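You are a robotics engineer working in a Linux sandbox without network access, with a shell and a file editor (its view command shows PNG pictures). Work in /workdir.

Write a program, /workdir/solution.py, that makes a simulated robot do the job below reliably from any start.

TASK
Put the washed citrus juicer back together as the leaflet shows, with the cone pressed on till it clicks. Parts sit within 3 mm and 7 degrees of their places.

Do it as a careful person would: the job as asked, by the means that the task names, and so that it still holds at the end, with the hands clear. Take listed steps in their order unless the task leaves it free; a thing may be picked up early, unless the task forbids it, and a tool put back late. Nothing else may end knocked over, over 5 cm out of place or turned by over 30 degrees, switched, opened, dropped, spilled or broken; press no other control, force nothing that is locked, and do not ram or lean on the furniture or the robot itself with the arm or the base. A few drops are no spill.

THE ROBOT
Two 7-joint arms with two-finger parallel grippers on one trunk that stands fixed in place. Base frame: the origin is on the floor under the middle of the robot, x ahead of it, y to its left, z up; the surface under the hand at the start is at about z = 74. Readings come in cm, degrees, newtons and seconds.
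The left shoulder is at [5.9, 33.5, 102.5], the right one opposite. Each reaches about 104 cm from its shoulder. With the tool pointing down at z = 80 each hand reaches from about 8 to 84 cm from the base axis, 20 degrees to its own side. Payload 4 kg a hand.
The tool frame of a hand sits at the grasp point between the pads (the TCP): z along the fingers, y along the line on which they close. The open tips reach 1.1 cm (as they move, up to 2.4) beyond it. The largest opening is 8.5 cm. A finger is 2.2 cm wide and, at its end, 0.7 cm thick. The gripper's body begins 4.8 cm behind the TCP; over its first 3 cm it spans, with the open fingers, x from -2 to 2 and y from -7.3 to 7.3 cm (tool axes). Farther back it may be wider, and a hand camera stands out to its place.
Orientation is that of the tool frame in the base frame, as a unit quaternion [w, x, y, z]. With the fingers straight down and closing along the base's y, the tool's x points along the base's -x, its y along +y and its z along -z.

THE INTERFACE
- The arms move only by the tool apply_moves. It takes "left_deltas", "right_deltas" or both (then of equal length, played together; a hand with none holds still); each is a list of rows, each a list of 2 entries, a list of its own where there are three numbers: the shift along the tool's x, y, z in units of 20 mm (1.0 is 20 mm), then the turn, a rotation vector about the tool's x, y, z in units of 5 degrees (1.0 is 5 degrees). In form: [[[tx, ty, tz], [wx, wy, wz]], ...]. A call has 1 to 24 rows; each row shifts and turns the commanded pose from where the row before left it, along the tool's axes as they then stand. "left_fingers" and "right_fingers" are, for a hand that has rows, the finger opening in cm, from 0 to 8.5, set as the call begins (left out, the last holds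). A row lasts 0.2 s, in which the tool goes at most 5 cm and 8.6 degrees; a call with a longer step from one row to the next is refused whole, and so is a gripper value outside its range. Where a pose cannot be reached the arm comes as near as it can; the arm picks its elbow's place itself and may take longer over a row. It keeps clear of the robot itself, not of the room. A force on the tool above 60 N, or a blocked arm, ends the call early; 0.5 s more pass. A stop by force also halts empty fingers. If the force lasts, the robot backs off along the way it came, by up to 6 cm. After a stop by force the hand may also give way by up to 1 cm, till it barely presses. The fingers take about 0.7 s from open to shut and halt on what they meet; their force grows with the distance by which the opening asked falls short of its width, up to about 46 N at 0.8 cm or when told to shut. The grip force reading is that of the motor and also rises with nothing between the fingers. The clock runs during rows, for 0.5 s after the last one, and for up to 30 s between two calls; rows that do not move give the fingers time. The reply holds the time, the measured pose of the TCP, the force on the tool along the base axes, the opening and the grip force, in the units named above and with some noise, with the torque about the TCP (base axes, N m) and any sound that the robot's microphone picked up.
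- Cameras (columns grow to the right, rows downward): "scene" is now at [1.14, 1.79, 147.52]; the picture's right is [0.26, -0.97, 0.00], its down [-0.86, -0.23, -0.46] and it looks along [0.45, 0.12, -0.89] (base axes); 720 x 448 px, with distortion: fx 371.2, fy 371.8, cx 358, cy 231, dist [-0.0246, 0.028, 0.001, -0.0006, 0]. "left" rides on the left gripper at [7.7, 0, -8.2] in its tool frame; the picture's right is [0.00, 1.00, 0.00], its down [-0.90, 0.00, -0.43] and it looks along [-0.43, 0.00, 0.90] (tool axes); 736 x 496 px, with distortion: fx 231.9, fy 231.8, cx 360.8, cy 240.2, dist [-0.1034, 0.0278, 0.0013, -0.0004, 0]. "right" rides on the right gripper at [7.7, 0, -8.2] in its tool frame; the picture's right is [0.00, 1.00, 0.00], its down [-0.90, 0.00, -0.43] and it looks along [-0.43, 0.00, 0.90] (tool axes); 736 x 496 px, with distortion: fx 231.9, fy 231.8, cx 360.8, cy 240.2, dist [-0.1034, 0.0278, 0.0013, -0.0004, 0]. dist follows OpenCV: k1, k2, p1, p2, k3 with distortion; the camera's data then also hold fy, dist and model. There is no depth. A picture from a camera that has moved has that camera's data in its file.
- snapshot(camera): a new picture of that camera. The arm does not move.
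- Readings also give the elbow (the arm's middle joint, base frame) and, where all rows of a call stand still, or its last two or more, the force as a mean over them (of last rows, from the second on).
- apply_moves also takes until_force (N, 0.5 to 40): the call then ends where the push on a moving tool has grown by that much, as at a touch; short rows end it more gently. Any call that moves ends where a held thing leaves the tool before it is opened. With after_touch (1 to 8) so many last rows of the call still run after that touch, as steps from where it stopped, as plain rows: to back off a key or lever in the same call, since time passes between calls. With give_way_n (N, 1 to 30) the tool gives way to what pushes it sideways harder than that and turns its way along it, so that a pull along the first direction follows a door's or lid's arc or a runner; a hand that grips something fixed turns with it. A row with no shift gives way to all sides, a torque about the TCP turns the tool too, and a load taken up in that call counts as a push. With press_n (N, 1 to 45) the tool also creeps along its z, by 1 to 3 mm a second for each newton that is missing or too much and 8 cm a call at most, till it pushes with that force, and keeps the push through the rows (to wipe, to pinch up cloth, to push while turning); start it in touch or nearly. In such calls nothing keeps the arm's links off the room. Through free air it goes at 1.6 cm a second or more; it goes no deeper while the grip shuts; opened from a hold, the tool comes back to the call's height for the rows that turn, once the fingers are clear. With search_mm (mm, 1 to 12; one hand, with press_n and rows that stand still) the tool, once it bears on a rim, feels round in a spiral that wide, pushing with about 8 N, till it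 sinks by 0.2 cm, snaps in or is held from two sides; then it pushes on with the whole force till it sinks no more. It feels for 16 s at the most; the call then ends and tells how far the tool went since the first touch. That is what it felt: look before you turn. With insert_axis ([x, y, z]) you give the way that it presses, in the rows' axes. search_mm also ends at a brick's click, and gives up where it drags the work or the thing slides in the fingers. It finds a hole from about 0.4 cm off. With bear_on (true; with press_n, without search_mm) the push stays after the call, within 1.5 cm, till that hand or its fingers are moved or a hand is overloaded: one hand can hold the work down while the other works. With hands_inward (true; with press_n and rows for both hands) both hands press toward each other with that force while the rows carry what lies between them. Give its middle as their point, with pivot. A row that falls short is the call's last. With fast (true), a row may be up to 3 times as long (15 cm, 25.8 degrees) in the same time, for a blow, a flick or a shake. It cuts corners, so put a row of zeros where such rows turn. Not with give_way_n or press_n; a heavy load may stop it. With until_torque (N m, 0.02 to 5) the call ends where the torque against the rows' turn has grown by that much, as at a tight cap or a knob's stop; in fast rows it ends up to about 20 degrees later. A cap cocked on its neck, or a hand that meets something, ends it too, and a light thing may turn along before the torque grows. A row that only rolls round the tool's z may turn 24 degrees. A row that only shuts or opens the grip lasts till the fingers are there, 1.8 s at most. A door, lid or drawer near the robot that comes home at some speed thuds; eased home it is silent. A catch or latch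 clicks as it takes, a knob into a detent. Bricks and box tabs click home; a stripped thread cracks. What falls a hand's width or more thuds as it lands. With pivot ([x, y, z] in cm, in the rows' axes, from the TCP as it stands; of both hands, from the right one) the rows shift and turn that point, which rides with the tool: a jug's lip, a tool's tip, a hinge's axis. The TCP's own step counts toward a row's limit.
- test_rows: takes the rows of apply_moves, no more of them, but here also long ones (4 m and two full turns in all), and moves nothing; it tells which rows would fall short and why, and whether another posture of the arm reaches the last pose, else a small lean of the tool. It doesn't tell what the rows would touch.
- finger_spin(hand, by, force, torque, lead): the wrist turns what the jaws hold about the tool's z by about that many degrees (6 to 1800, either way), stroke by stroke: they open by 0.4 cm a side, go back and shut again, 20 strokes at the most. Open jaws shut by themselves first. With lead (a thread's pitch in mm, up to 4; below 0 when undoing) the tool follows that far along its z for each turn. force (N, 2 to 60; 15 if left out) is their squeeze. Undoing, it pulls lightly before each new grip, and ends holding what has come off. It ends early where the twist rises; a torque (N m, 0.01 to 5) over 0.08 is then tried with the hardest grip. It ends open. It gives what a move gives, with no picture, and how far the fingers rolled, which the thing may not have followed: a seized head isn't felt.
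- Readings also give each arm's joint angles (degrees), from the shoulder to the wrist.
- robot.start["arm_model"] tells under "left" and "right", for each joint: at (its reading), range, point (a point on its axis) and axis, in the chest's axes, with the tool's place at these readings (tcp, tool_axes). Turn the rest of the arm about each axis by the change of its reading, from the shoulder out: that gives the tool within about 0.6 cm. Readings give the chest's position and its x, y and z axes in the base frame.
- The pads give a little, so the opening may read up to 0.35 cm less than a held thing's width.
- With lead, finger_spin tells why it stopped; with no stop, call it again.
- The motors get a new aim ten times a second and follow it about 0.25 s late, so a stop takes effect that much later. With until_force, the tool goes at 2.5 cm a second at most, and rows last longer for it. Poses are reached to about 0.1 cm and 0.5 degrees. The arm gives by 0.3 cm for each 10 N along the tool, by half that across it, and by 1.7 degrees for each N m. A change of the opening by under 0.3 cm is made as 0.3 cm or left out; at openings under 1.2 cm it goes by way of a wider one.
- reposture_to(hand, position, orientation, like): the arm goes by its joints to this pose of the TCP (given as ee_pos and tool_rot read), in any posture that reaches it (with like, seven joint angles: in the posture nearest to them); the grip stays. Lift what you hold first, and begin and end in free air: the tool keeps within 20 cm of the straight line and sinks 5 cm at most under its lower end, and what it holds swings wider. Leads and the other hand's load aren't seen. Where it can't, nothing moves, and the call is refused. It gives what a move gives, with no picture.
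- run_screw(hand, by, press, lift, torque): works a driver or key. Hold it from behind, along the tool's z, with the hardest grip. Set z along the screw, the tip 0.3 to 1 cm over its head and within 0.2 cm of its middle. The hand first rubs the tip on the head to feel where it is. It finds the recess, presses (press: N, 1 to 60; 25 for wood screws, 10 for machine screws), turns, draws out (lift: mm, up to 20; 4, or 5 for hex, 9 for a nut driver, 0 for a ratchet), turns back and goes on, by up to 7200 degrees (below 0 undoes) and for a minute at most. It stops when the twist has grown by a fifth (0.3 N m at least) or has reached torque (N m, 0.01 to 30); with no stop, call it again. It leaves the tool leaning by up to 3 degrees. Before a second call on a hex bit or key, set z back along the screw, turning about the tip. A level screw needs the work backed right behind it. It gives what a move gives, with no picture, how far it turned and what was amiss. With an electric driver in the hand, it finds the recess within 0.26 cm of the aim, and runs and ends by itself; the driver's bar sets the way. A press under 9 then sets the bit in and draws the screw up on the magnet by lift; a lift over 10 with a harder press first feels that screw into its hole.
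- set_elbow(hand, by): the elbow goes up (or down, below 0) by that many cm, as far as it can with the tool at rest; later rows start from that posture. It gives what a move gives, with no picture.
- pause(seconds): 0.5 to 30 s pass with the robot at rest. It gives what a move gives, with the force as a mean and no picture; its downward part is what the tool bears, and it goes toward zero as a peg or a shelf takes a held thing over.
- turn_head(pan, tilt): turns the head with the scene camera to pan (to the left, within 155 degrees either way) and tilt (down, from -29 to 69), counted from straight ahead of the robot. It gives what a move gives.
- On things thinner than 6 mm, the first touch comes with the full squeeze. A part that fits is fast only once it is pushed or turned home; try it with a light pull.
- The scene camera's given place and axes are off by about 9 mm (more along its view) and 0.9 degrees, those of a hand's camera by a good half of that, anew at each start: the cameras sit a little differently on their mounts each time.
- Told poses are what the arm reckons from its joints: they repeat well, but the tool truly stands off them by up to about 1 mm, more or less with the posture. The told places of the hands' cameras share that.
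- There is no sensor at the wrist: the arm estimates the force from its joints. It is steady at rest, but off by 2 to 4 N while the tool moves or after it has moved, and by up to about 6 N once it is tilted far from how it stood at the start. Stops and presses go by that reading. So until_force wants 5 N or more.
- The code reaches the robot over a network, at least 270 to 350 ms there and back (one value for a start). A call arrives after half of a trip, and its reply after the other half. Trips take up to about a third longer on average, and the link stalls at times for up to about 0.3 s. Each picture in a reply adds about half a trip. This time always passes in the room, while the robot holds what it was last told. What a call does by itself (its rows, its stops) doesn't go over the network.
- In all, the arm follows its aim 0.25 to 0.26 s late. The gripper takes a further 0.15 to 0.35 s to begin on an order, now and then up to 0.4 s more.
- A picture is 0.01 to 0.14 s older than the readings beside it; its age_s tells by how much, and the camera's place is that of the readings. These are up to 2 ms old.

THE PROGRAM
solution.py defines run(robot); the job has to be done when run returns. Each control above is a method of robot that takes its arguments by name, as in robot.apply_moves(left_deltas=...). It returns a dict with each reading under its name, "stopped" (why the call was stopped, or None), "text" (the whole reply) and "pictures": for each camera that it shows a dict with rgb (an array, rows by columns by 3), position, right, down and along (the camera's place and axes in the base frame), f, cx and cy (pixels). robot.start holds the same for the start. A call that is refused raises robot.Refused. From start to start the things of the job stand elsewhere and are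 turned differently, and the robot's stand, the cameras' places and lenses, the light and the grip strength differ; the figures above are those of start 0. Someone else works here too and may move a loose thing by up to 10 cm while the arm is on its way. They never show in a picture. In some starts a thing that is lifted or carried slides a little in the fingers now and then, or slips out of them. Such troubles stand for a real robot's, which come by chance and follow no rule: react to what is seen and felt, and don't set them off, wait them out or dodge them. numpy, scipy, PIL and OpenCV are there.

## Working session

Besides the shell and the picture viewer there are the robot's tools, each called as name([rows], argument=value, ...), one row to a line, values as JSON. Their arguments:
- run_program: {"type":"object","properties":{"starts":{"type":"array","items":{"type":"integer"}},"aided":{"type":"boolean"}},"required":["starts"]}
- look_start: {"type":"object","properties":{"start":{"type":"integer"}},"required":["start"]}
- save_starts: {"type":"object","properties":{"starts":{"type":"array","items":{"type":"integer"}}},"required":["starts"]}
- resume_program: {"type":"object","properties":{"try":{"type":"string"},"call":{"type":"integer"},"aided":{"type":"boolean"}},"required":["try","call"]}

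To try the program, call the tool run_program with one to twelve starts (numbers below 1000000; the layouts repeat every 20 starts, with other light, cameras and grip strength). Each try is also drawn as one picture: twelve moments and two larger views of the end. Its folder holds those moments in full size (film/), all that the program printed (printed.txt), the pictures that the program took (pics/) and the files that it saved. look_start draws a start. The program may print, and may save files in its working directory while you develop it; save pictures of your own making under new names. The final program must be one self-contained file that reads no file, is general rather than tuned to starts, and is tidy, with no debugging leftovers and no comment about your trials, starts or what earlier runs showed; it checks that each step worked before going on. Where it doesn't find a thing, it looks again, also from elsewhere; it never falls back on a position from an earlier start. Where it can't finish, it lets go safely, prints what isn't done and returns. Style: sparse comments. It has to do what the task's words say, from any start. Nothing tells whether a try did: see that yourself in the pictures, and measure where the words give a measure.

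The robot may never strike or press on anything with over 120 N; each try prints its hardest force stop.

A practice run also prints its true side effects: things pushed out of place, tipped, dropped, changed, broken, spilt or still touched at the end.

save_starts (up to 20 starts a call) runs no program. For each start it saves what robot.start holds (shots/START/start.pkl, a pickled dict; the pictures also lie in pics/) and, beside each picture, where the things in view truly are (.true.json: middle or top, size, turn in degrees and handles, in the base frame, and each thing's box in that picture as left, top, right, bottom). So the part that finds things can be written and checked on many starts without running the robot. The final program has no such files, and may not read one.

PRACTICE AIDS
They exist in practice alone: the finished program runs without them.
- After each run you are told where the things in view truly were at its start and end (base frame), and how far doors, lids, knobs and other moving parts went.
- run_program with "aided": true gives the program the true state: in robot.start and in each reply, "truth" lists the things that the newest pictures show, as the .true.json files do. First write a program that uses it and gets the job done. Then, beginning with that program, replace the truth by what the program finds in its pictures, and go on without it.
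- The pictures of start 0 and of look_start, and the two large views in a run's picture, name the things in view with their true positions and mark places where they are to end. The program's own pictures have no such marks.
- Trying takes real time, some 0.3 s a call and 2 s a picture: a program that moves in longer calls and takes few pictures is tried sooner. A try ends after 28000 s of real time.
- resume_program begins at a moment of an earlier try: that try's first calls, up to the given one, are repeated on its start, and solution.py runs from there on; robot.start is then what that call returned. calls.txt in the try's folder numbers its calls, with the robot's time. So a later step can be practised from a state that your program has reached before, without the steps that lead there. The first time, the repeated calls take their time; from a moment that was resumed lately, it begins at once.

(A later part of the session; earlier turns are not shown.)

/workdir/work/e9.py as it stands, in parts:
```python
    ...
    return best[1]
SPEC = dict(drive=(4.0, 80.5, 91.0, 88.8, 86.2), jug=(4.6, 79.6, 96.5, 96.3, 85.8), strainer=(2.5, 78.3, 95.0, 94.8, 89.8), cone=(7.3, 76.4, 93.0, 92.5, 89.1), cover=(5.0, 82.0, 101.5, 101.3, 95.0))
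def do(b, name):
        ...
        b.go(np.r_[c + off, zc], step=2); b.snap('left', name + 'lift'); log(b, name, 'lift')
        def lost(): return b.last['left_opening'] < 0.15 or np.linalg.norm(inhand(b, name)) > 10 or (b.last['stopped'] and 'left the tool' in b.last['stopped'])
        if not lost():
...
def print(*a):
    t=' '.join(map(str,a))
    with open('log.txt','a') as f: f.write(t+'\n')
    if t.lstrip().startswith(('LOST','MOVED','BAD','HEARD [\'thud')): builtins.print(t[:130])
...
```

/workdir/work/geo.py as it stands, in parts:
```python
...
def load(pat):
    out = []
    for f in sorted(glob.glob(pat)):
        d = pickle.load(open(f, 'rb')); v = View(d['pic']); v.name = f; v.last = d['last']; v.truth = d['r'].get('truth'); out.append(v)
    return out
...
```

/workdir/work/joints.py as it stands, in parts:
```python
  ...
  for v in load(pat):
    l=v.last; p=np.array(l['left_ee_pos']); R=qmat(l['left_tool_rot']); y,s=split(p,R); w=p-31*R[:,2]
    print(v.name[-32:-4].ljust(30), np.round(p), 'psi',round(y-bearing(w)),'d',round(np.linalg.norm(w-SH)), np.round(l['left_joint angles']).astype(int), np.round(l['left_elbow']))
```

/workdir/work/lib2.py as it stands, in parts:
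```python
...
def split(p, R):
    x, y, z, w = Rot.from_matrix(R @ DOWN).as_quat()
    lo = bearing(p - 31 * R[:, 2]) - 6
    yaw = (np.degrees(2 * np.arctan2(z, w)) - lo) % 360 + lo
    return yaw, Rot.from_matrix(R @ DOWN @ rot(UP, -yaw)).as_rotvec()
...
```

```bash
mkdir -p /workdir/work/src; cd /workdir/work/src; cat > a_geo.py <<'EOF'
"""Assembles the citrus juicer with the left arm. Units: cm, degrees, newtons."""
from functools import cached_property

import cv2
import numpy as np
from scipy.ndimage import gaussian_filter1d, map_coordinates
from scipy.optimize import least_squares
from scipy.spatial.transform import Rotation

TABLE = 74.0
UP = np.array([0.0, 0.0, 1.0])
DOWN = np.diag([-1.0, 1.0, -1.0])


# ---------------------------------------------------------------- geometry

def turn(vector):
    return Rotation.from_rotvec(np.asarray(vector, float), degrees=True).as_matrix()


def turn_vector(matrix):
    return Rotation.from_matrix(matrix).as_rotvec(degrees=True)


def pointing(yaw, lean=0.0):
    """Fingers down, hand camera looking along yaw; the wrist leans that way too."""
    return turn(yaw * UP) @ turn([0, lean, 0]) @ DOWN


def heading(v):
    return np.degrees(np.arctan2(v[1], v[0]))


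def level(yaw):
    return np.array([np.cos(np.radians(yaw)), np.sin(np.radians(yaw)), 0.0])


def wrap(angle):
    return (angle + 180) % 360 - 180


def length(v):
    return np.linalg.norm(v, axis=-1)


class Pose:
    def __init__(self, p=(0, 0, 0), R=None):
        self.p = np.array(p, float)
        self.R = np.eye(3) if R is None else R

    def __call__(self, points):
        return np.asarray(points, float) @ self.R.T + self.p

    def __matmul__(self, other):
        return Pose(self(other.p), self.R @ other.R)

    def inverse(self):
        return Pose(-self.R.T @ self.p, self.R.T)

    def shifted(self, by):
        return Pose(self.p + by, self.R)

    def turned(self, vector, about):
        R = turn(vector)
        return Pose(about + R @ (self.p - about), R @ self.R)

    @property
    def axis(self):
        return self.R[:, 2]

    @property
    def tilt(self):
        return np.degrees(np.arccos(np.clip(self.R[2, 2], -1, 1)))


def rings(*profile, n=72):
    a = np.arange(n) * 2 * np.pi / n
    return np.vstack([np.c_[r * np.cos(a), r * np.sin(a), np.full(n, h)] for r, h in profile])


def rod(radius, *ends):
    ball = rings(*[(np.cos(a), np.sin(a)) for a in np.linspace(-1.35, 1.35, 7)], n=16)
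    return np.vstack([radius * ball + (x, 0, h) for x, h in ends])


def finger_reach(opening):
    return 2.4 - 1.3 * (opening / 8.5) ** 2.3


def finger_blocks(opening):
    """Corner points of convex blocks that cover the gripper, in the tool frame."""
    y, z = opening / 2, finger_reach(opening)
    sides = [(1.15, [(y - 0.05, z + 0.05), (y + 0.85, z + 0.05), (y - 0.05, z - 4), (y + 1.3, z - 4)]),
             (2.0, [(y - 0.1, z - 3.7), (y + 1.6, z - 3.4), (y + 3.1, z - 4.6), (0.5, -8), (6, -9)])]
    return [np.array([(x, s * b, c) for x in (-half, half) for b, c in corners])
            for s in (-1, 1) for half, corners in sides]
EOF
cat > b_view.py <<'EOF'


# ---------------------------------------------------------------- pictures

class Camera:
    """What is learnt about a camera: its colour balance and how it sits on its mount."""

    def __init__(self, picture):
        self.mount = np.zeros(6)
        self.grey = np.ones(3)
        view = View(picture, self)
        x, y = np.mgrid[28:58, -25:42]
        uv = view.project(np.c_[x.ravel(), y.ravel(), np.full(x.size, TABLE)])
        column, row = uv[view.sees(uv)].astype(int).T
        self.grey = np.median(view.rgb[row, column], axis=0)


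class View:
    def __init__(self, picture, camera, hand=None, opening=0.0):
        self.camera, self.hand = camera, hand
        self.rgb = (np.asarray(picture["rgb"]) / camera.grey).astype(np.float32)
        axes = np.array([picture[k] for k in ("right", "down", "along")], float).T
        self.told = Pose(picture["position"], Rotation.from_matrix(axes).as_matrix())
        self.focal = np.array([picture["f"], picture.get("fy", picture["f"])])
        self.centre = np.array([picture["cx"], picture["cy"]])
        self.dist = np.array(picture.get("dist", [0] * 5), float)
        self.hidden = np.zeros(self.rgb.shape[:2], np.uint8)
        if hand is not None:
            for block in finger_blocks(opening):
                self.hide(hand(block))

    def pose(self, mount=None):
        mount = self.camera.mount if mount is None else mount
        return self.told @ Pose(mount[:3], turn(mount[3:]))

    def project(self, points, mount=None):
        q = self.pose(mount).inverse()(points)
        depth = np.maximum(q[..., 2], 0.2 * length(q))
        x, y = q[..., 0] / depth, q[..., 1] / depth
        k1, k2, p1, p2, k3 = self.dist
        r2 = x * x + y * y
        g = 1 + r2 * (k1 + r2 * (k2 + r2 * k3))
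        return self.centre + self.focal * np.stack([x * g + 2 * p1 * x * y + p2 * (r2 + 2 * x * x),
                                                    y * g + 2 * p2 * x * y + p1 * (r2 + 2 * y * y)], -1)

    def hide(self, points):
        hull = cv2.convexHull(np.round(self.project(points)).astype(np.int32))
        cv2.fillConvexPoly(self.hidden, hull, 1)
        cv2.polylines(self.hidden, [hull], True, 1, 5)

    def sees(self, uv):
        size = np.array(self.hidden.shape[::-1])
        inside = np.all((uv > 3) & (uv < size - 4), axis=-1)
        at = np.clip(np.round(uv), 0, size - 1).astype(int)
        return inside & (self.hidden[at[..., 1], at[..., 0]] == 0)

    # Channels whose steps mark the parts' edges.
    @cached_property
    def light(self):
        return self.rgb.mean(axis=2)

    @cached_property
    def dark(self):
        return -np.sqrt(self.light)

    @cached_property
    def red(self):
        return self.rgb[..., 0] - self.rgb[..., 2]

    @cached_property
    def pale(self):
        return 2 * self.red + 0.3 * self.light

    @cached_property
    def glint(self):
        return 3 * self.light

    @cached_property
    def shade(self):
        return -self.glint
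EOF
cat > c_fit.py <<'EOF'


# ---------------------------------------------------------------- fitting outlines

def outline(view, pose, points, count=100):
    """Points along the silhouette of a convex piece, with their pixels and outward normals."""
    uv = view.project(pose(points))
    hull = cv2.convexHull(uv.astype(np.float32), returnPoints=False).ravel()
    after = np.roll(hull, -1)
    sides = uv[after] - uv[hull]
    ends = np.cumsum(length(sides))
    along = np.linspace(0, ends[-1], int(np.clip(ends[-1] / 2.5, 12, count)), endpoint=False)
    k = np.searchsorted(ends, along, side="right")
    back = ((ends[k] - along) / length(sides[k]))[:, None]
    normals = sides[k][:, ::-1] * (1, -1) / length(sides[k])[:, None]
    samples = points[hull[k]] * back + points[after[k]] * (1 - back)
    return samples, view.project(pose(samples)), normals, uv[hull].astype(np.float32)


def nearest_steps(image, uv, normals, reach):
    """Distance along each normal to where the image falls most steeply, and whether it does."""
    t = np.arange(-reach - 1.5, reach + 1.6, 0.5)
    line = uv[:, None] + t[:, None] * normals[:, None]
    across = normals[:, None, ::-1] * (1, -1)
    values = sum(map_coordinates(image, (line + s * across).T[::-1], order=1, mode="nearest").T
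                 for s in (-1, 0, 1)) / 3
    fall = -2 * gaussian_filter1d(values, 1.2, axis=1, order=1, mode="nearest")
    a, b, c = fall[:, :-2], fall[:, 1:-1], fall[:, 2:]
    peaks = b * ((b > a) & (b >= c)) * np.exp(-0.5 * (t[1:-1] / reach) ** 2)
    k = (np.arange(len(uv)), peaks.argmax(axis=1))
    bend = np.minimum(a[k] - 2 * b[k] + c[k], -1e-9)
    return t[1:-1][k[1]] + np.clip(0.25 * (a[k] - c[k]) / bend, -0.5, 0.5), (peaks[k] > 0) & (b[k] > 0.03)


def match_edges(view, pieces, pose, reach, floor):
    """Pairs the part's visible outline points with edges in the picture."""
    lines = [outline(view, pose, points) for _, points in pieces]
    found = []
    for (channel, _), (samples, uv, normals, hull) in zip(pieces, lines):
        keep = view.sees(uv) & (pose(samples)[:, 2] > floor)
        for (other, _), (*_, cover) in zip(pieces, lines):
            if other == channel in ("dark", "red") and cover is not hull:
                keep &= [cv2.pointPolygonTest(cover, tuple(q), True) < -0.5 for q in uv]
        if keep.any():
            offset, real = nearest_steps(getattr(view, channel), uv[keep], normals[keep], reach)
            found.append((samples[keep], uv[keep] + offset[:, None] * normals[keep], normals[keep], real))
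    if not found:
        return np.zeros((0, 3)), np.zeros((0, 2)), np.zeros((0, 2)), np.zeros(0, bool)
    return [np.concatenate(column) for column in zip(*found)]


def fit(pieces, pose, views, spread, reach=(6, 3, 1.5), frame=None, floor=0.0, calibrate=False):
    """Moves a pose onto the edges seen in the views. spread is its prior spread (shift, turn)
    in the axes and about the origin of frame. Returns it with each view's share of edge found."""
    frame = frame or Pose(pose.p)
    spread = np.r_[spread, [0.6] * 6 if calibrate else []]
    free = np.flatnonzero(spread)
    mount = views[0].camera.mount

    def unpack(x):
        full = np.zeros(len(spread))
        full[free] = x * spread[free]
        moved = pose.turned(frame.R @ full[3:6], frame.p).shifted(frame.R @ full[:3])
        return moved, full[6:] if calibrate else None

    def errors(moved, trial):
        return [((view.project(moved(samples), trial) - edges) * normals).sum(axis=1)
                for view, (samples, edges, normals, _) in zip(views, matches)]

    def residuals(x):
        e = np.concatenate([e[m[3]] for e, m in zip(errors(*unpack(x)), matches)]) / (0.25 * width)
        return np.r_[0.5 * np.sign(e) * np.sqrt(np.log1p(e * e)), x]

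    x = np.zeros(len(free))
    if calibrate:
        x[-6:] = mount / spread[-6:]
    for width in reach:
        matches = [match_edges(view, pieces, unpack(x)[0], width, floor) for view in views]
        if len(free):
            x = least_squares(residuals, x, method="lm", max_nfev=15 * len(free), ftol=1e-4).x
        if calibrate:
            mount[:] = unpack(x)[1]
    shares = [np.sum(m[3] & (abs(e) < 0.8)) / max(len(e), 25) for e, m in zip(errors(*unpack(x)), matches)]
    return unpack(x)[0], shares
EOF
cd /workdir; cat > work/dev.py <<'EOF'
import sys,glob,pickle,json,os
for f in sorted(glob.glob('/workdir/work/src/*.py')): exec(compile(open(f).read(),f,'exec'))
np.set_printoptions(precision=2,suppress=True,linewidth=170)
KEY=dict(base='motor',spindle='drive',jug='juice jug',strainer='strainer',cone='cone',cover='dust cover',holder='holder')
def qm(q): return Rotation.from_quat([q[1],q[2],q[3],q[0]]).as_matrix()
_c={}
def cams(run):
    if run not in _c:
        d={}
        for c in ('left','scene'):
            j=json.load(open(f'{run}/pics/000_{c}.json')); j['rgb']=cv2.imread(f'{run}/pics/000_{c}.png')[...,::-1]
            d[c]=Camera(j)
        if os.path.exists(run+'/mount.npy'): d['left'].mount[:]=np.load(run+'/mount.npy')
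        _c[run]=d
    return _c[run]
def views(pat):
    out=[]
    for f in sorted(glob.glob(pat)):
        d=pickle.load(open(f,'rb')); l=d['last']; run=os.path.dirname(f)
        if d['cam']=='right': continue
        v=View(d['pic'],cams(run)[d['cam']],Pose(l['left_ee_pos'],qm(l['left_tool_rot'])) if d['cam']=='left' else None,l['left_opening'])
        v.name=f; v.last=l; v.truth=d['r'].get('truth') or []; v.raw=d['pic']['rgb']; v.cam=d['cam']; out.append(v)
    return out
HH=dict(base=7.8,spindle=8.8,jug=6.8,strainer=3.0,cone=5.2,cover=7.7,holder=2.0)
def true(v,name):
    t=[t for t in v.truth if KEY[name] in t['name']]
    if not t: return None
    t=t[0]; c=np.array(t['centre'],float); c[2]-=HH[name]/2
    if abs(c[2]-74)<0.11: c[2]=74
    if name=='jug': c-=1.45*level(t['yaw'])
    p=Pose(c,turn(t['yaw']*UP)); p.t=t; return p
def draw(v,items,size=460,g=0.7,box=None,mask=False,label=''):
    im=(255*(np.asarray(v.raw)/255)**g).astype(np.uint8)[...,::-1].copy()
    if mask: im[v.hidden>0]=im[v.hidden>0]//2+np.array([0,60,0],np.uint8)
    P=[]
    for pieces,pose in items:
        for ch,pts in pieces: P.append(outline(v,pose,pts,70)[1])
    if box is None:
        al=np.clip(np.vstack(P),0,[735,495]); c=(al.max(0)+al.min(0))/2; h=(al.max(0)-al.min(0)).max()/2+10
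    else: c=np.array(box[:2],float); h=box[2]
    s=size/(2*h); M=np.array([[s,0,size/2-s*c[0]],[0,s,size/2-s*c[1]]])
    im=cv2.warpAffine(im,M,(size,size),flags=cv2.INTER_CUBIC)
    cols=[(0,255,0),(255,0,0),(0,0,255),(255,255,0),(255,0,255),(0,255,255)]
    for k,uv in enumerate(P):
        for u in uv@M[:,:2].T+M[:,2]:
            if abs(u).max()<3000: cv2.circle(im,tuple(np.round(u*16).astype(int)),14,cols[k%6],-1,cv2.LINE_AA,4)
    cv2.putText(im,(v.name.split('/')[-2][-7:]+' '+v.name.split('/')[-1][5:-4]+' '+label),(4,14),0,0.45,(0,255,255),1)
    return im
def tile(ims,cols,out):
    H=max(i.shape[0] for i in ims); W=max(i.shape[1] for i in ims)
    M=np.zeros((H*((len(ims)+cols-1)//cols),W*cols,3),np.uint8)
    for k,i in enumerate(ims): M[k//cols*H:k//cols*H+i.shape[0],k%cols*W:k%cols*W+i.shape[1]]=i
    cv2.imwrite(out,M)
RUNS=[r for r in sorted(glob.glob('/workdir/runs/01[01]_start*')) if not r.endswith(('t1','t10'))]
EOF
cat runs/010_start2/pics/000_left.json; cat > work/t1.py <<'EOF'
exec(open('/workdir/work/dev.py').read())
import time
BASE=[('light',rings((7.0,7.0),(7.0,4.8))),('dark',rings((1.12,7.8),(1.12,6.2)))]
ims=[]
for run in RUNS:
    V=views(run+'/snap*cal.pkl'); t0=time.time(); V[0].camera.mount[:]=0
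    tp=true(V[-1],'base'); p,s=fit(BASE,tp,V,[1,1,0,0,0,0],(16,10,6,3,1.5,1.5),calibrate=True)
    print(run[-8:],p.p-tp.p,np.array(s),V[0].camera.mount,round(time.time()-t0,2)); np.save(run+'/mount.npy',V[0].camera.mount)
r=RUNS[1]
ims=[draw(v,[(BASE,true(v,'base'))],mask=True,box=(368,330,260)) for v in views(r+'/snap_0[15]*')+views(r+'/snap*drivelift*')+views(r+'/snap*pressed*')]
ims+=[draw(v,[(BASE,true(v,'base'))]) for v in views(r+'/snap_0[1258]*')]
tile(ims,4,'work/a.png')
EOF
python work/t1.py
```

```text
{"position": [34.19, 18.83, 118.94], "right": [-0.0009, 1.0, 0.0015], "down": [0.9023, 0.0003, 0.4312], "along": [0.4312, 0.0018, -0.9023], "f": 231.9, "cx": 360.8, "cy": 240.2, "fy": 231.8, "dist": [-0.1034, 0.0278, 0.0013, -0.0004, 0], "model": "radial", "age_s": 0.02}0_start2 [ 0.04 -0.07  0.  ] [0.87 0.97 0.8  0.99] [ 0.18 -0.2   0.65  0.36  0.5  -0.3 ] 0.17
0_start3 [0.11 0.25 0.  ] [0.97 0.96 0.81 0.98] [-0.6   0.51  0.74 -0.02  0.29 -0.48] 0.16
0_start4 [ 0.01 -0.03  0.  ] [0.87 0.96 0.74 0.92] [-0.17 -0.18 -0.61  0.3   0.35 -0.18] 0.23
1_start5 [-0.03 -0.14  0.  ] [0.93 0.97 0.75 0.99] [ 0.22 -0.41  0.4  -0.03 -0.18 -0.23] 0.22
1_start6 [-0.01 -0.05  0.  ] [0.96 0.99 0.81 0.99] [-0.54 -0.24  0.06  0.07 -0.06  0.24] 0.24
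1_start7 [-0.1  -0.07  0.  ] [0.95 0.97 0.79 0.98] [ 0.48 -0.38  0.2   0.7  -0.01 -0.35] 0.25
1_start8 [-0.04  0.11  0.  ] [0.88 0.97 0.78 0.98] [ 0.2  -0.36 -0.73  0.01  0.51  0.07] 0.23
1_start9 [ 0.01 -0.06  0.  ] [0.87 0.97 0.7  0.94] [ 0.26 -0.29 -0.87  0.45  0.09  0.07] 0.26
```

View /workdir/work/a.png

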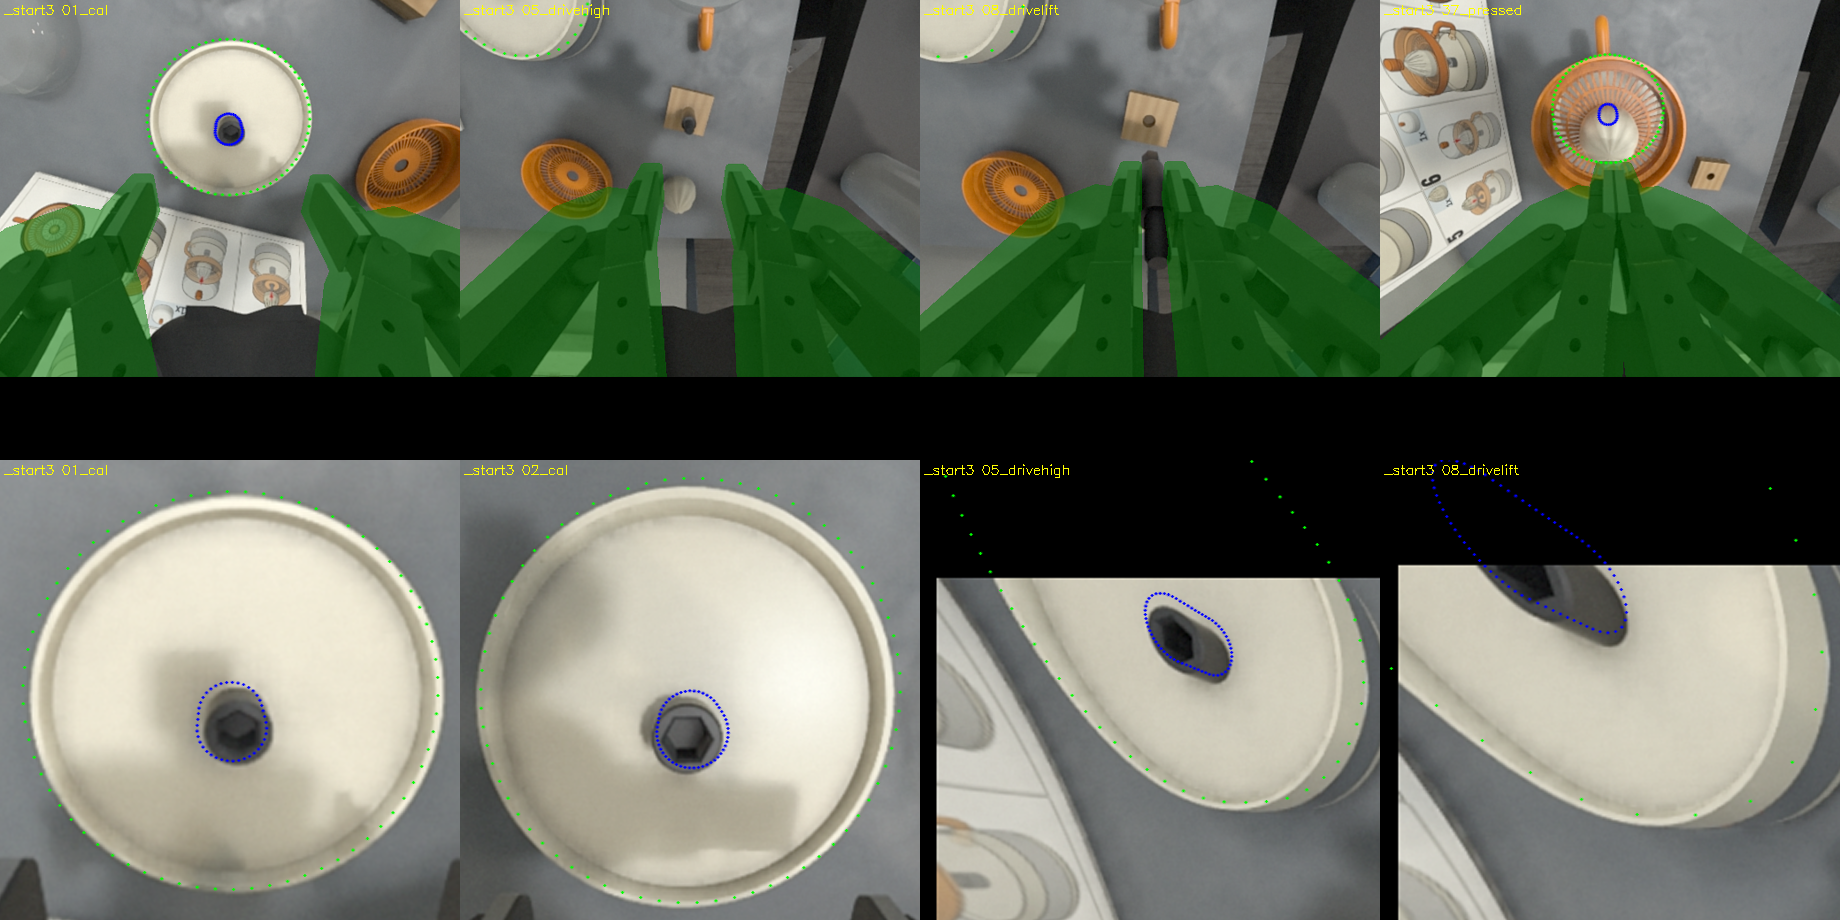

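```bash
cd /workdir; grep DONE runs/010_start3/printed.txt | cut -c1-120; cat > work/t2.py <<'EOF'
exec(open('/workdir/work/dev.py').read())
BASE=[('light',rings((7.0,7.0),(7.0,4.8))),('dark',rings((1.12,7.8),(1.12,6.2)))]
for run in [RUNS[1],RUNS[3]]:
  for v in views(run+'/snap*cal.pkl')+views(run+'/snap*motor_drive*')+views(run+'/snap*drivedone*')+views(run+'/snap*jugdone*'):
    tp=true(v,'base'); p,s=fit(BASE[:1],tp,[v],[1,1,0,0,0,0]); p2,s2=fit(BASE,tp,[v],[1,1,1,5,5,0])
    nom=v.hand.inverse()@v.told
    print(v.name[-24:],tp.p,p.p-tp.p,np.array(s),'| 5dof',p2.p-tp.p,turn_vector(p2.R@tp.R.T),np.array(s2),'| cam in tool',nom.p,turn_vector(nom.R))
EOF
python work/t2.py
```

```text
DONE drive rel [0. 0.] drive [55.2, 9.0, 84.6] yaw -74.0 tilt 0 z 80.2 baseyaw 106.0
DONE jug rel [0.   0.05] jug [55.2, 7.6, 83.6] yaw -90.0 tilt 0 z 80.2 baseyaw 106.0
DONE strainer rel [ 0.1 -0.1] strainer [55.3, 8.9, 87.5] yaw -63.0 tilt 0 z 86.0 baseyaw 106.0
DONE cone rel [0. 0.] cone [55.3, 9.0, 89.3] yaw 93.0 tilt 0 z 86.7 baseyaw 106.0
DONE cover rel [0. 0.] cover [55.3, 9.0, 91.2] yaw 92.0 tilt 0 z 87.4 baseyaw 106.0
0_start3/snap_01_cal.pkl [55.2  9.  74. ] [0.1  0.26 0.  ] [1.] | 5dof [ 0.13  0.28 -0.02] [ 0.23 -0.26  0.  ] [0.98] | cam in tool [ 7.7   0.13 -8.17] [-20.02 -20.18  88.34]
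0_start3/snap_02_cal.pkl [55.2  9.  74. ] [0.12 0.25 0.  ] [1.] | 5dof [0.13 0.25 0.  ] [ 0.1  -0.16  0.  ] [0.96] | cam in tool [ 7.57  0.01 -8.23] [-20.01 -20.08  88.51]
0_start3/snap_03_cal.pkl [55.2  9.  74. ] [0.1  0.25 0.  ] [0.75] | 5dof [ 0.08  0.26 -0.02] [ 0.14 -0.06  0.  ] [0.82] | cam in tool [ 7.64 -0.03 -8.11] [-19.83 -20.01  88.52]
0_start3/snap_04_cal.pkl [55.2  9.  74. ] [0.12 0.24 0.  ] [1.] | 5dof [0.13 0.26 0.01] [ 0.23 -0.16 -0.  ] [0.98] | cam in tool [ 7.86 -0.01 -8.2 ] [-20.09 -19.75  88.33]
/snap_09_motor_drive.pkl [55.2  9.  74. ] [0.13 0.27 0.  ] [0.93] | 5dof [0.13 0.3  0.03] [ 0.23 -0.12 -0.  ] [0.93] | cam in tool [ 7.57 -0.04 -8.24] [-19.88 -20.05  88.32]
snap_10_motor_drive2.pkl [55.2  9.  74. ] [0.11 0.24 0.  ] [0.91] | 5dof [0.12 0.26 0.02] [ 0.17 -0.18 -0.  ] [0.85] | cam in tool [ 7.63 -0.   -8.21] [-19.97 -20.22  88.29]
t3/snap_12_drivedone.pkl [55.2  9.  74. ] [0.12 0.26 0.  ] [0.98] | 5dof [0.15 0.26 0.05] [ 0.03 -0.3   0.  ] [0.9] | cam in tool [ 7.61 -0.03 -8.19] [-19.99 -20.11  88.33]
art3/snap_20_jugdone.pkl [55.2  9.  74. ] [0.11 0.3  0.  ] [0.68] | 5dof [ 0.07  0.2  -0.04] [-1.29  0.59  0.  ] [0.65] | cam in tool [ 7.76 -0.03 -8.14] [-19.93 -19.86  88.3 ]
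1_start5/snap_01_cal.pkl [44.6  8.4 74. ] [-0.05 -0.14  0.  ] [0.94] | 5dof [-0.06 -0.15 -0.01] [-0.19  0.06  0.  ] [0.94] | cam in tool [ 7.71 -0.02 -8.18] [-19.83 -20.19  88.42]
1_start5/snap_02_cal.pkl [44.6  8.4 74. ] [-0.03 -0.14  0.  ] [0.99] | 5dof [-0.04 -0.14 -0.01] [-0.05  0.12 -0.  ] [0.97] | cam in tool [ 7.76 -0.   -8.16] [-20.07 -19.82  88.54]
1_start5/snap_03_cal.pkl [44.6  8.4 74. ] [-0.01 -0.12  0.  ] [0.72] | 5dof [-0.02 -0.13  0.02] [-0.08  0.67 -0.  ] [0.7] | cam in tool [ 7.66  0.1  -8.16] [-19.98 -20.08  88.59]
1_start5/snap_04_cal.pkl [44.6  8.4 74. ] [-0.02 -0.15  0.  ] [1.] | 5dof [-0.03 -0.17  0.02] [-0.2   0.04  0.  ] [1.] | cam in tool [ 7.67 -0.01 -8.19] [-20.14 -20.06  88.48]
/snap_09_motor_drive.pkl [44.6  8.4 74. ] [-0.04 -0.18  0.  ] [0.85] | 5dof [-0.01 -0.1  -0.04] [ 0.81 -0.26 -0.  ] [0.87] | cam in tool [ 7.74  0.06 -8.23] [-19.83 -19.91  88.37]
snap_10_motor_drive2.pkl [44.6  8.4 74. ] [-0.01 -0.17  0.  ] [0.77] | 5dof [-0.02 -0.15 -0.03] [ 0.03  0.08 -0.  ] [0.75] | cam in tool [ 7.75 -0.01 -8.17] [-19.97 -19.81  88.41]
t5/snap_12_drivedone.pkl [44.6  8.4 74. ] [-0.03 -0.18  0.  ] [0.86] | 5dof [-0.04 -0.18  0.02] [-0.08  0.17 -0.  ] [0.82] | cam in tool [ 7.74 -0.   -8.2 ] [-19.95 -19.81  88.42]
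art5/snap_21_jugdone.pkl [44.6  8.4 74. ] [-0.06 -0.17  0.  ] [0.75] | 5dof [-0.04 -0.16 -0.01] [ 0.16 -0.15 -0.  ] [0.65] | cam in tool [ 7.7  -0.15 -8.21] [-19.89 -20.07  88.35]
```

```bash
cd /workdir; python - <<'EOF'
s=open('work/src/a_geo.py').read()
s=s.replace("""    sides = [(1.15, [(y - 0.05, z + 0.05), (y + 0.85, z + 0.05), (y - 0.05, z - 4), (y + 1.3, z - 4)]),
             (2.0, [(y - 0.1, z - 3.7), (y + 1.6, z - 3.4), (y + 3.1, z - 4.6), (0.5, -8), (6, -9)])]""","""    sides = [(1.1, [(y, z), (y + 0.7, z), (y, z - 4), (y + 1.3, z - 4)]),
             (1.9, [(y, z - 4.6), (y + 2.5, z - 4.5), (0, -9), (6, -9)]),
             (1.9, [(0, -6.3), (3.7, -6.3), (0, -9), (3.7, -9)])]""")
open('work/src/a_geo.py','w').write(s)
s=open('work/dev.py').read()
s=s.replace("        v=View(d['pic'],cams(run)[d['cam']],Pose(l['left_ee_pos'],qm(l['left_tool_rot'])) if d['cam']=='left' else None,l['left_opening'])","        v=View(d['pic'],cams(run)[d['cam']],l['left_opening'] if d['cam']=='left' else None)")
open('work/dev.py','w').write(s)
s=open('work/src/b_view.py').read()
s=s.replace("""    def __init__(self, picture, camera, hand=None, opening=0.0):
        self.camera, self.hand = camera, hand
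""","""    def __init__(self, picture, camera, opening=None):
        self.camera = camera
""").replace("""        if hand is not None:
            for block in finger_blocks(opening):
                self.hide(hand(block))
""","""        if opening is not None:
            self.hand = self.told @ LENS.inverse()
            for block in finger_blocks(opening):
                self.hide(self.hand(block))
""").replace("""class Camera:""","""LENS = Pose([7.7, 0, -8.2], turn([0, -25.5, 0]) @ turn([0, 0, 90]))


class Camera:""")
open('work/src/b_view.py','w').write(s)
EOF
cat > work/t3.py <<'EOF'
exec(open('/workdir/work/dev.py').read())
np.set_printoptions(precision=3)
for s in range(0,20,4):
    st=pickle.load(open(f'shots/{s}/start.pkl','rb')); v=View(st['pictures']['left'],Camera(st['pictures']['left']))
    n=Pose(st['left_ee_pos'],qm(st['left_tool_rot'])).inverse()@v.told; print(n.p,turn_vector(LENS.R.T@n.R),v.focal,v.centre,v.dist, st['pictures']['scene']['f'],st['pictures']['scene']['position'],st['head pan, tilt'])
M=dict(spindle=[('dark',rings((0.62,0),(0.62,1.6))),('dark',rings((0.85,1.6),(0.85,6.5))),('dark',rings((0.55,6.5),(0.55,8.6),(0.35,8.8)))],
strainer=[('red',rings((7.0,3.0),(6.95,1.3),(6.3,0))),('shade',rings((1.03,0.4)))],
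cone=[('pale',rings((2.7,0),(2.7,1.0),(2.45,2.3),(1.9,3.5),(1.1,4.6),(0.2,5.2)))],
cover=[('red',rings((1.2,5.7),(1.2,7.7))),('glint',rings((6.5,0),(6.5,2.5),(5.18,5.4)))],
jug=[('glint',rings((6.75,6.8))),('shade',rings((6.5,6.8))),('glint',rings((1.5,5.6))),('shade',rings((1.22,5.6))),('glint',rings((6.1,0.5))),('red',rod(.6,(7,5.7),(10.8,5.5))),('red',rod(.6,(10.8,5.5),(10.5,2)))])
ims=[]
for nm,tag in [('spindle','drive'),('strainer','strainer'),('cone','cone'),('cover','cover'),('jug','jug')]:
    for run,st in [(RUNS[1],'low'),(RUNS[1],'at'),(RUNS[6],'at'),(RUNS[6],'lift')]:
        v=views(f'{run}/snap*_{tag}{st}.pkl')[-1]; p,s=fit(M[nm],true(v,nm),[v],[.3,.3,0,0,0,0],floor=76 if nm=='spindle' else 0)
        ims.append(draw(v,[(M[nm],p)],label='%.2f'%s[0],size=390))
tile(ims,4,'work/a.png')
EOF
python work/t3.py
```

```text
[ 7.59   0.051 -8.17 ] [ 0.065 -0.035  0.03 ] [231.9 231.8] [360.8 240.2] [-0.103  0.028  0.001 -0.     0.   ] 371.2 [  1.14   1.79 147.52] [14.9, 62.4]
[ 7.6   -0.024 -8.2  ] [0.027 0.007 0.06 ] [231.9 231.8] [360.8 240.2] [-0.103  0.028  0.001 -0.     0.   ] 298.3 [  1.47   1.68 147.79] [13.3, 60.3]
[ 7.69  0.07 -8.2 ] [0.075 0.045 0.079] [231.9 231.8] [360.8 240.2] [-0.103  0.028  0.001 -0.     0.   ] 348.2 [  1.14   2.02 147.58] [16.7, 62.0]
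[ 7.7    0.109 -8.18 ] [-0.017  0.007  0.052] [231.9 231.8] [360.8 240.2] [-0.103  0.028  0.001 -0.     0.   ] 368.6 [  1.68   1.41 147.94] [11.0, 59.2]
[ 7.71  0.08 -8.19] [ 0.001 -0.084  0.002] [231.9 231.8] [360.8 240.2] [-0.103  0.028  0.001 -0.     0.   ] 360.0 [  1.09   2.23 147.6 ] [18.4, 61.8]
```

View /workdir/work/a.png

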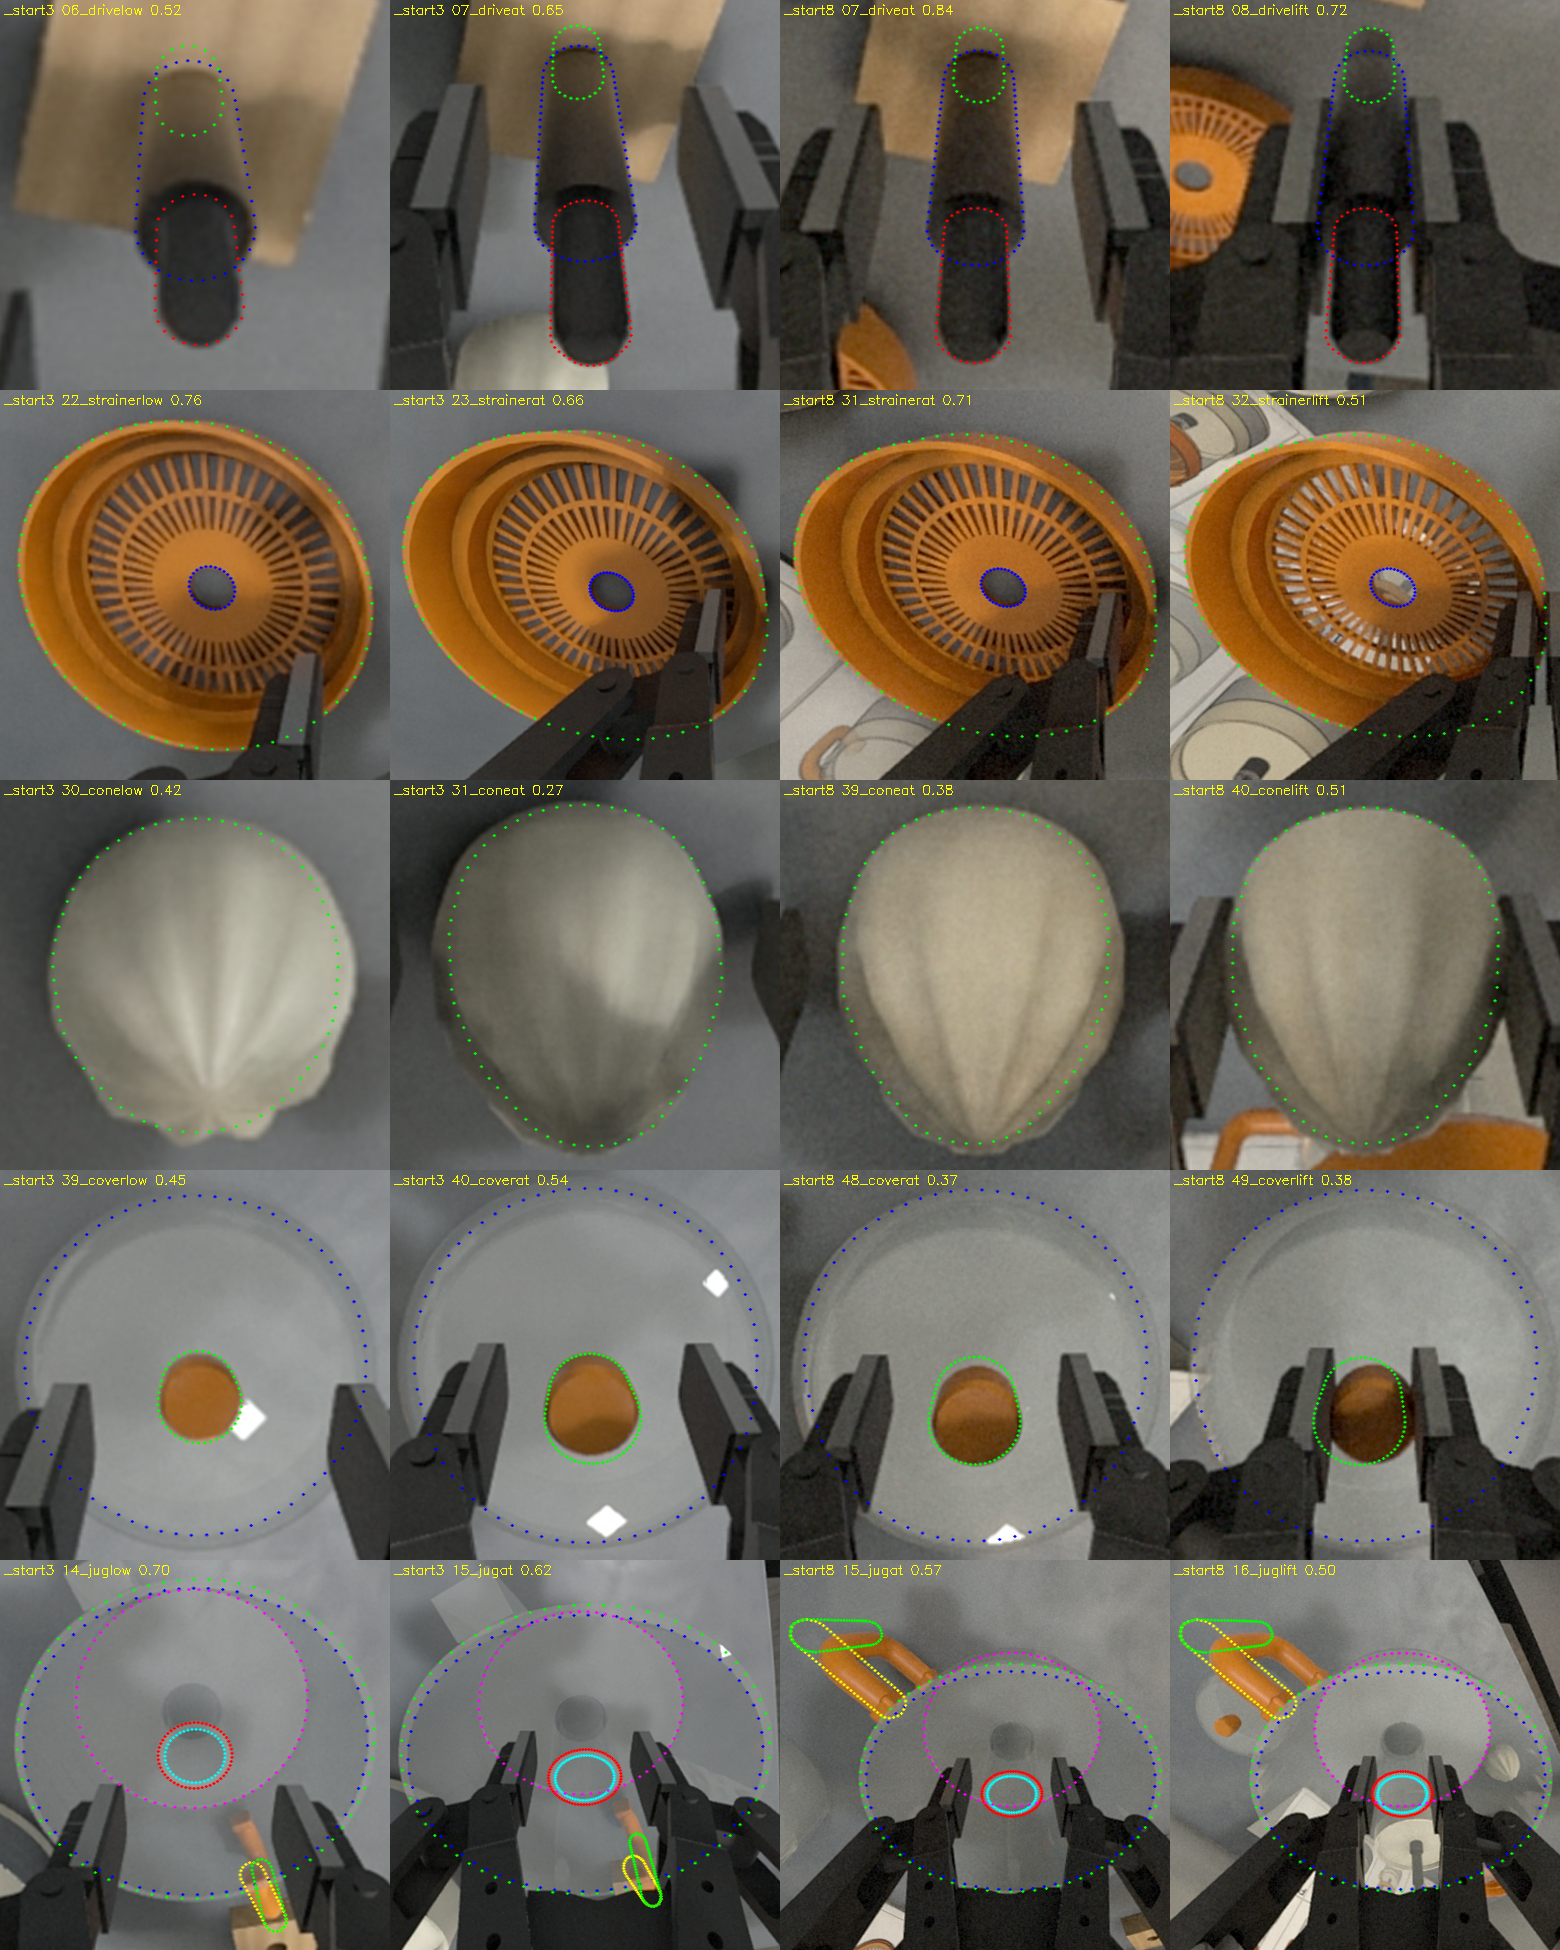

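```bash
cd /workdir; cat > work/t4.py <<'EOF'
exec(open('/workdir/work/dev.py').read())
BASE=[('light',rings((7.0,7.0),(7.0,4.8))),('dark',rings((1.12,7.8),(1.12,6.2)))]
for run in RUNS:
  print(run[-7:])
  V=views(run+'/snap*cal.pkl')+views(run+'/snap*motor_drive*')[:2]+views(run+'/snap*drivein*')[:1]
  D=[];E2=[]
  for v in V:
    h=Pose(v.last['left_ee_pos'],qm(v.last['left_tool_rot'])); tp=true(v,'base'); p,s=fit(BASE[:1],tp,[v],[1,1,0,0,0,0])
    D.append(v.hand.p-h.p); E2.append(p.p-tp.p)
  print('  D ',' '.join(str(d[:2]) for d in D)); 
  v=V[-1]; E1=np.array(v.last['left_ee_pos'])-true(v,'spindle').p
  print('  E2',np.mean(E2,0)[:2],' told TCP - true spindle when seated',E1[:2])
EOF
python work/t4.py; grep -n "taken" -r work/*.py | head -3; python -c "
import pickle;d=pickle.load(open('runs/011_start5/snap_02_cal.pkl','rb'));print({k:v for k,v in d['r'].items() if k!='truth' and k!='text'}, d['r']['text'][:600], d['last']['t'])"
```

```text
_start2
  D  [ 0.02 -0.05] [ 0.01 -0.07] [ 0.04 -0.06] [0.04 0.02] [-0.01 -0.05] [ 0.03 -0.09] [ 0.01 -0.08]
  E2 [ 0.04 -0.07]  told TCP - true spindle when seated [-0.03  0.09]
_start3
  D  [-0.01  0.11] [-0.03  0.13] [-0.06  0.05] [0.02 0.17] [-0.01  0.14] [-0.02  0.08] [-0.01  0.1 ]
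  E2 [0.11 0.25]  told TCP - true spindle when seated [0.13 0.01]
_start4
  D  [0.12 0.06] [0.08 0.01] [ 0.06 -0.05] [ 0.11 -0.03] [0.11 0.05] [ 0.12 -0.03] [ 0.11 -0.01]
  E2 [ 0.01 -0.03]  told TCP - true spindle when seated [-0.12  0.09]
_start5
  D  [-0.   -0.06] [-0.   -0.07] [-0.03 -0.07] [-0.01 -0.05] [-0.07 -0.04] [-0.02 -0.06] [-0.02 -0.09]
  E2 [-0.02 -0.15]  told TCP - true spindle when seated [-0.02  0.03]
_start6
  D  [-0.    0.05] [-0.1  -0.01] [-0.11  0.04] [-0.04 -0.05] [-0.11 -0.02] [-0.11 -0.01] [-0.07  0.01]
  E2 [ 0.12 -0.08]  told TCP - true spindle when seated [ 0.05 -0.06]
_start7
  D  [-0.01 -0.09] [-0.05 -0.08] [-0.06 -0.04] [-0.04 -0.11] [-0.1  -0.06] [-0.09 -0.09] [-0.07 -0.06]
  E2 [ 0.01 -0.12]  told TCP - true spindle when seated [0. 0.]
_start8
  D  [0.   0.06] [-0.05  0.07] [-0.    0.08] [-0.02  0.02] [-0.05  0.1 ] [0.   0.09] [-0.01  0.08]
  E2 [-0.04  0.1 ]  told TCP - true spindle when seated [-0.06  0.03]
_start9
  D  [-0.1  -0.04] [-0.01 -0.09] [-0.06 -0.03] [-0.06  0.03] [-0.07  0.03] [-0.02 -0.03] [-0.03 -0.03]
  E2 [-0.   -0.06]  told TCP - true spindle when seated [ 0.02 -0.02]
{'stopped': None, 'taken': ''} taken 9.5
```

```bash
cd /workdir; cat > work/t5.py <<'EOF'
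exec(open('/workdir/work/dev.py').read())
np.set_printoptions(precision=2)
def tune(name,make,x0,tags,floor=0,widths=(8,5,3,2),prior=0.3):
    x=np.array(x0,float); groups=[]
    for run in RUNS:
        for tg in tags:
            V=[v for t in tg for v in views(f'{run}/snap*_{t}.pkl')[-1:]]
            V=[v for v in V if true(v,name)]
            if V: 
                V=[v for v in V if length(true(v,name).p-true(V[-1],name).p)<.15]
                if true(V[-1],name).t['tilt']<2: groups.append([V,true(V[-1],name)])
    for w in widths:
        obs=[]
        for g in groups:
            g[1],s=fit(make(x),g[1],g[0],[.15,.15,0,0,0,0],reach=(w,),floor=floor)
            for v in g[0]:
                for k,(ch,pts) in enumerate(make(x)):
                    sm,e,n,real=match_edges(v,make(x),g[1],w,floor) if 0 else (None,)*4
                sm,e,n,real=match_edges(v,make(x),g[1],w,floor)
                # each sample follows its nearest model points
                allp=np.vstack([p for _,p in make(x)]); uv=v.project(g[1](allp)); obs.append([v,g[1],sm[real],e[real],n[real],None])
                own=[]
                off=0
                W=[]
                for ch,pts in make(x):
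                    u=v.project(g[1](pts)); hull=cv2.convexHull(u.astype(np.float32),returnPoints=False).ravel(); W+= [(off+a,off+b) for a,b in zip(hull,np.roll(hull,-1))]; off+=len(pts)
                W=np.array(W); A=allp[W[:,0]]; B=allp[W[:,1]]; S=sm[real][:,None]
                t=np.clip(((S-A)*(B-A)).sum(-1)/((B-A)**2).sum(-1).clip(1e-9),0,1); d=length(A+t[...,None]*(B-A)-S); j=d.argmin(1)
                obs[-1][5]=(W[j],t[np.arange(len(j)),j][:,None])
        def res(y):
            allp=np.vstack([p for _,p in make(y)]); out=[]
            for v,p,sm,e,n,(W,t) in obs:
                out.append(((v.project(p(allp[W[:,0]]*(1-t)+allp[W[:,1]]*t))-e)*n).sum(1))
            return np.r_[np.concatenate(out),(y-x0)/prior*1.0]
        r=least_squares(res,x,loss='soft_l1',f_scale=w/5,max_nfev=6); x=r.x
    print(name,x,'median px',np.median(abs(r.fun)).round(2),len(groups)); return x
which=sys.argv[1:]
if 'cone' in which: tune('cone',lambda x:[('pale',rings(*zip(x,[0,1,2,3,3.8,4.5,5.0,5.2]),n=36))],[2.7,2.75,2.65,2.3,1.85,1.25,.6,.1],[['conehigh','conelow','coneat']])
if 'spindle' in which: tune('spindle',lambda x:[('dark',rings((x[0],0),(x[0],1.6),n=24)),('dark',rings((x[1],x[2]),(x[1],x[3]),n=24)),('dark',rings((x[4],x[3]),(x[4],x[5]),(x[6],8.8),n=24))],[.62,.85,1.6,6.5,.55,8.5,.35],[['drivelift'],['motor_drive'],['motor_drive2']],widths=(3,2,1.5))
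if 'strainer' in which: tune('strainer',lambda x:[('red',rings((x[0],3.0),(x[1],x[2]),(x[3],0))),('green',rings((x[4],x[5]),n=24))],[7,6.95,1.3,6.1,1.03,.4],[['strainerhigh','strainerlow','strainerat'],['drivelow'],['conedone']],widths=(3,2,1.5))
if 'cover' in which: tune('cover',lambda x:[('red',rings((x[0],x[1]),(x[0],x[2]),(x[3],7.7),n=24)),('glint',rings((x[4],0),(x[5],2),(x[6],3.5),(x[7],4.5),(x[8],5.4)))],[1.2,6.0,7.4,1.0,6.5,6.5,6.4,6.0,5.2],[['coverhigh','coverlow','coverat'],['motor_jug']],widths=(5,3,2,1.5))
if 'jug' in which: tune('jug',lambda x:[('glint',rings((x[0],6.8))),('shade',rings((x[1],6.8))),('glint',rings((x[2],x[4]),n=24)),('shade',rings((x[3],x[4]),n=24)),('glint',rings((x[5],x[6]))),('shade',rings((x[7],x[6]),n=24)),('red',rod(x[8],(7.2,x[9]),(x[10],x[11]))),('red',rod(x[8],(x[12],x[13]),(x[12],x[14]))),('red',rod(x[8],(7.2,x[15]),(x[16],x[17])))],[6.75,6.5,1.5,1.22,5.6,6.1,.5,1.3,.55,5.8,9,5.8,9.7,5,2.5,1.6,9,1.8],[['jughigh','juglow','jugat']],widths=(5,4,3,2,1.5))
if 'base' in which: tune('base',lambda x:[('light',rings((x[0],7.0),(x[1],x[2]))),('dark',rings((x[3],7.8),(x[3],x[4]),n=24))],[7,7,4.8,1.12,6.2],[['01_cal','02_cal','03_cal','04_cal'],['drivehigh']],widths=(5,3,2,1.5))
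EOF
cat >> work/src/b_view.py <<'EOF'

    @cached_property
    def green(self):
        return -self.red
EOF
(python work/t5.py cone spindle strainer & python work/t5.py cover jug base; wait)
```

```text
cone [2.73 2.83 2.72 2.36 1.94 1.43 0.88 0.1 ] median px 0.43 8
spindle [0.58 0.79 1.79 6.52 0.53 8.47 0.38] median px 0.33 24
strainer [7.03 6.96 0.91 5.73 1.01 0.36] median px 0.26 22
cover [1.16 5.91 7.52 1.06 6.19 6.6  6.51 5.94 5.06] median px 0.52 15
jug [6.83 6.52 1.54 1.23 5.56 6.13 0.45 1.59 0.59 5.92 9.3  5.84 9.92 5.23 2.36 1.65 9.38 1.79] median px 0.32 8
base [7.   7.14 4.06 1.11 6.28] median px 0.15 16
```

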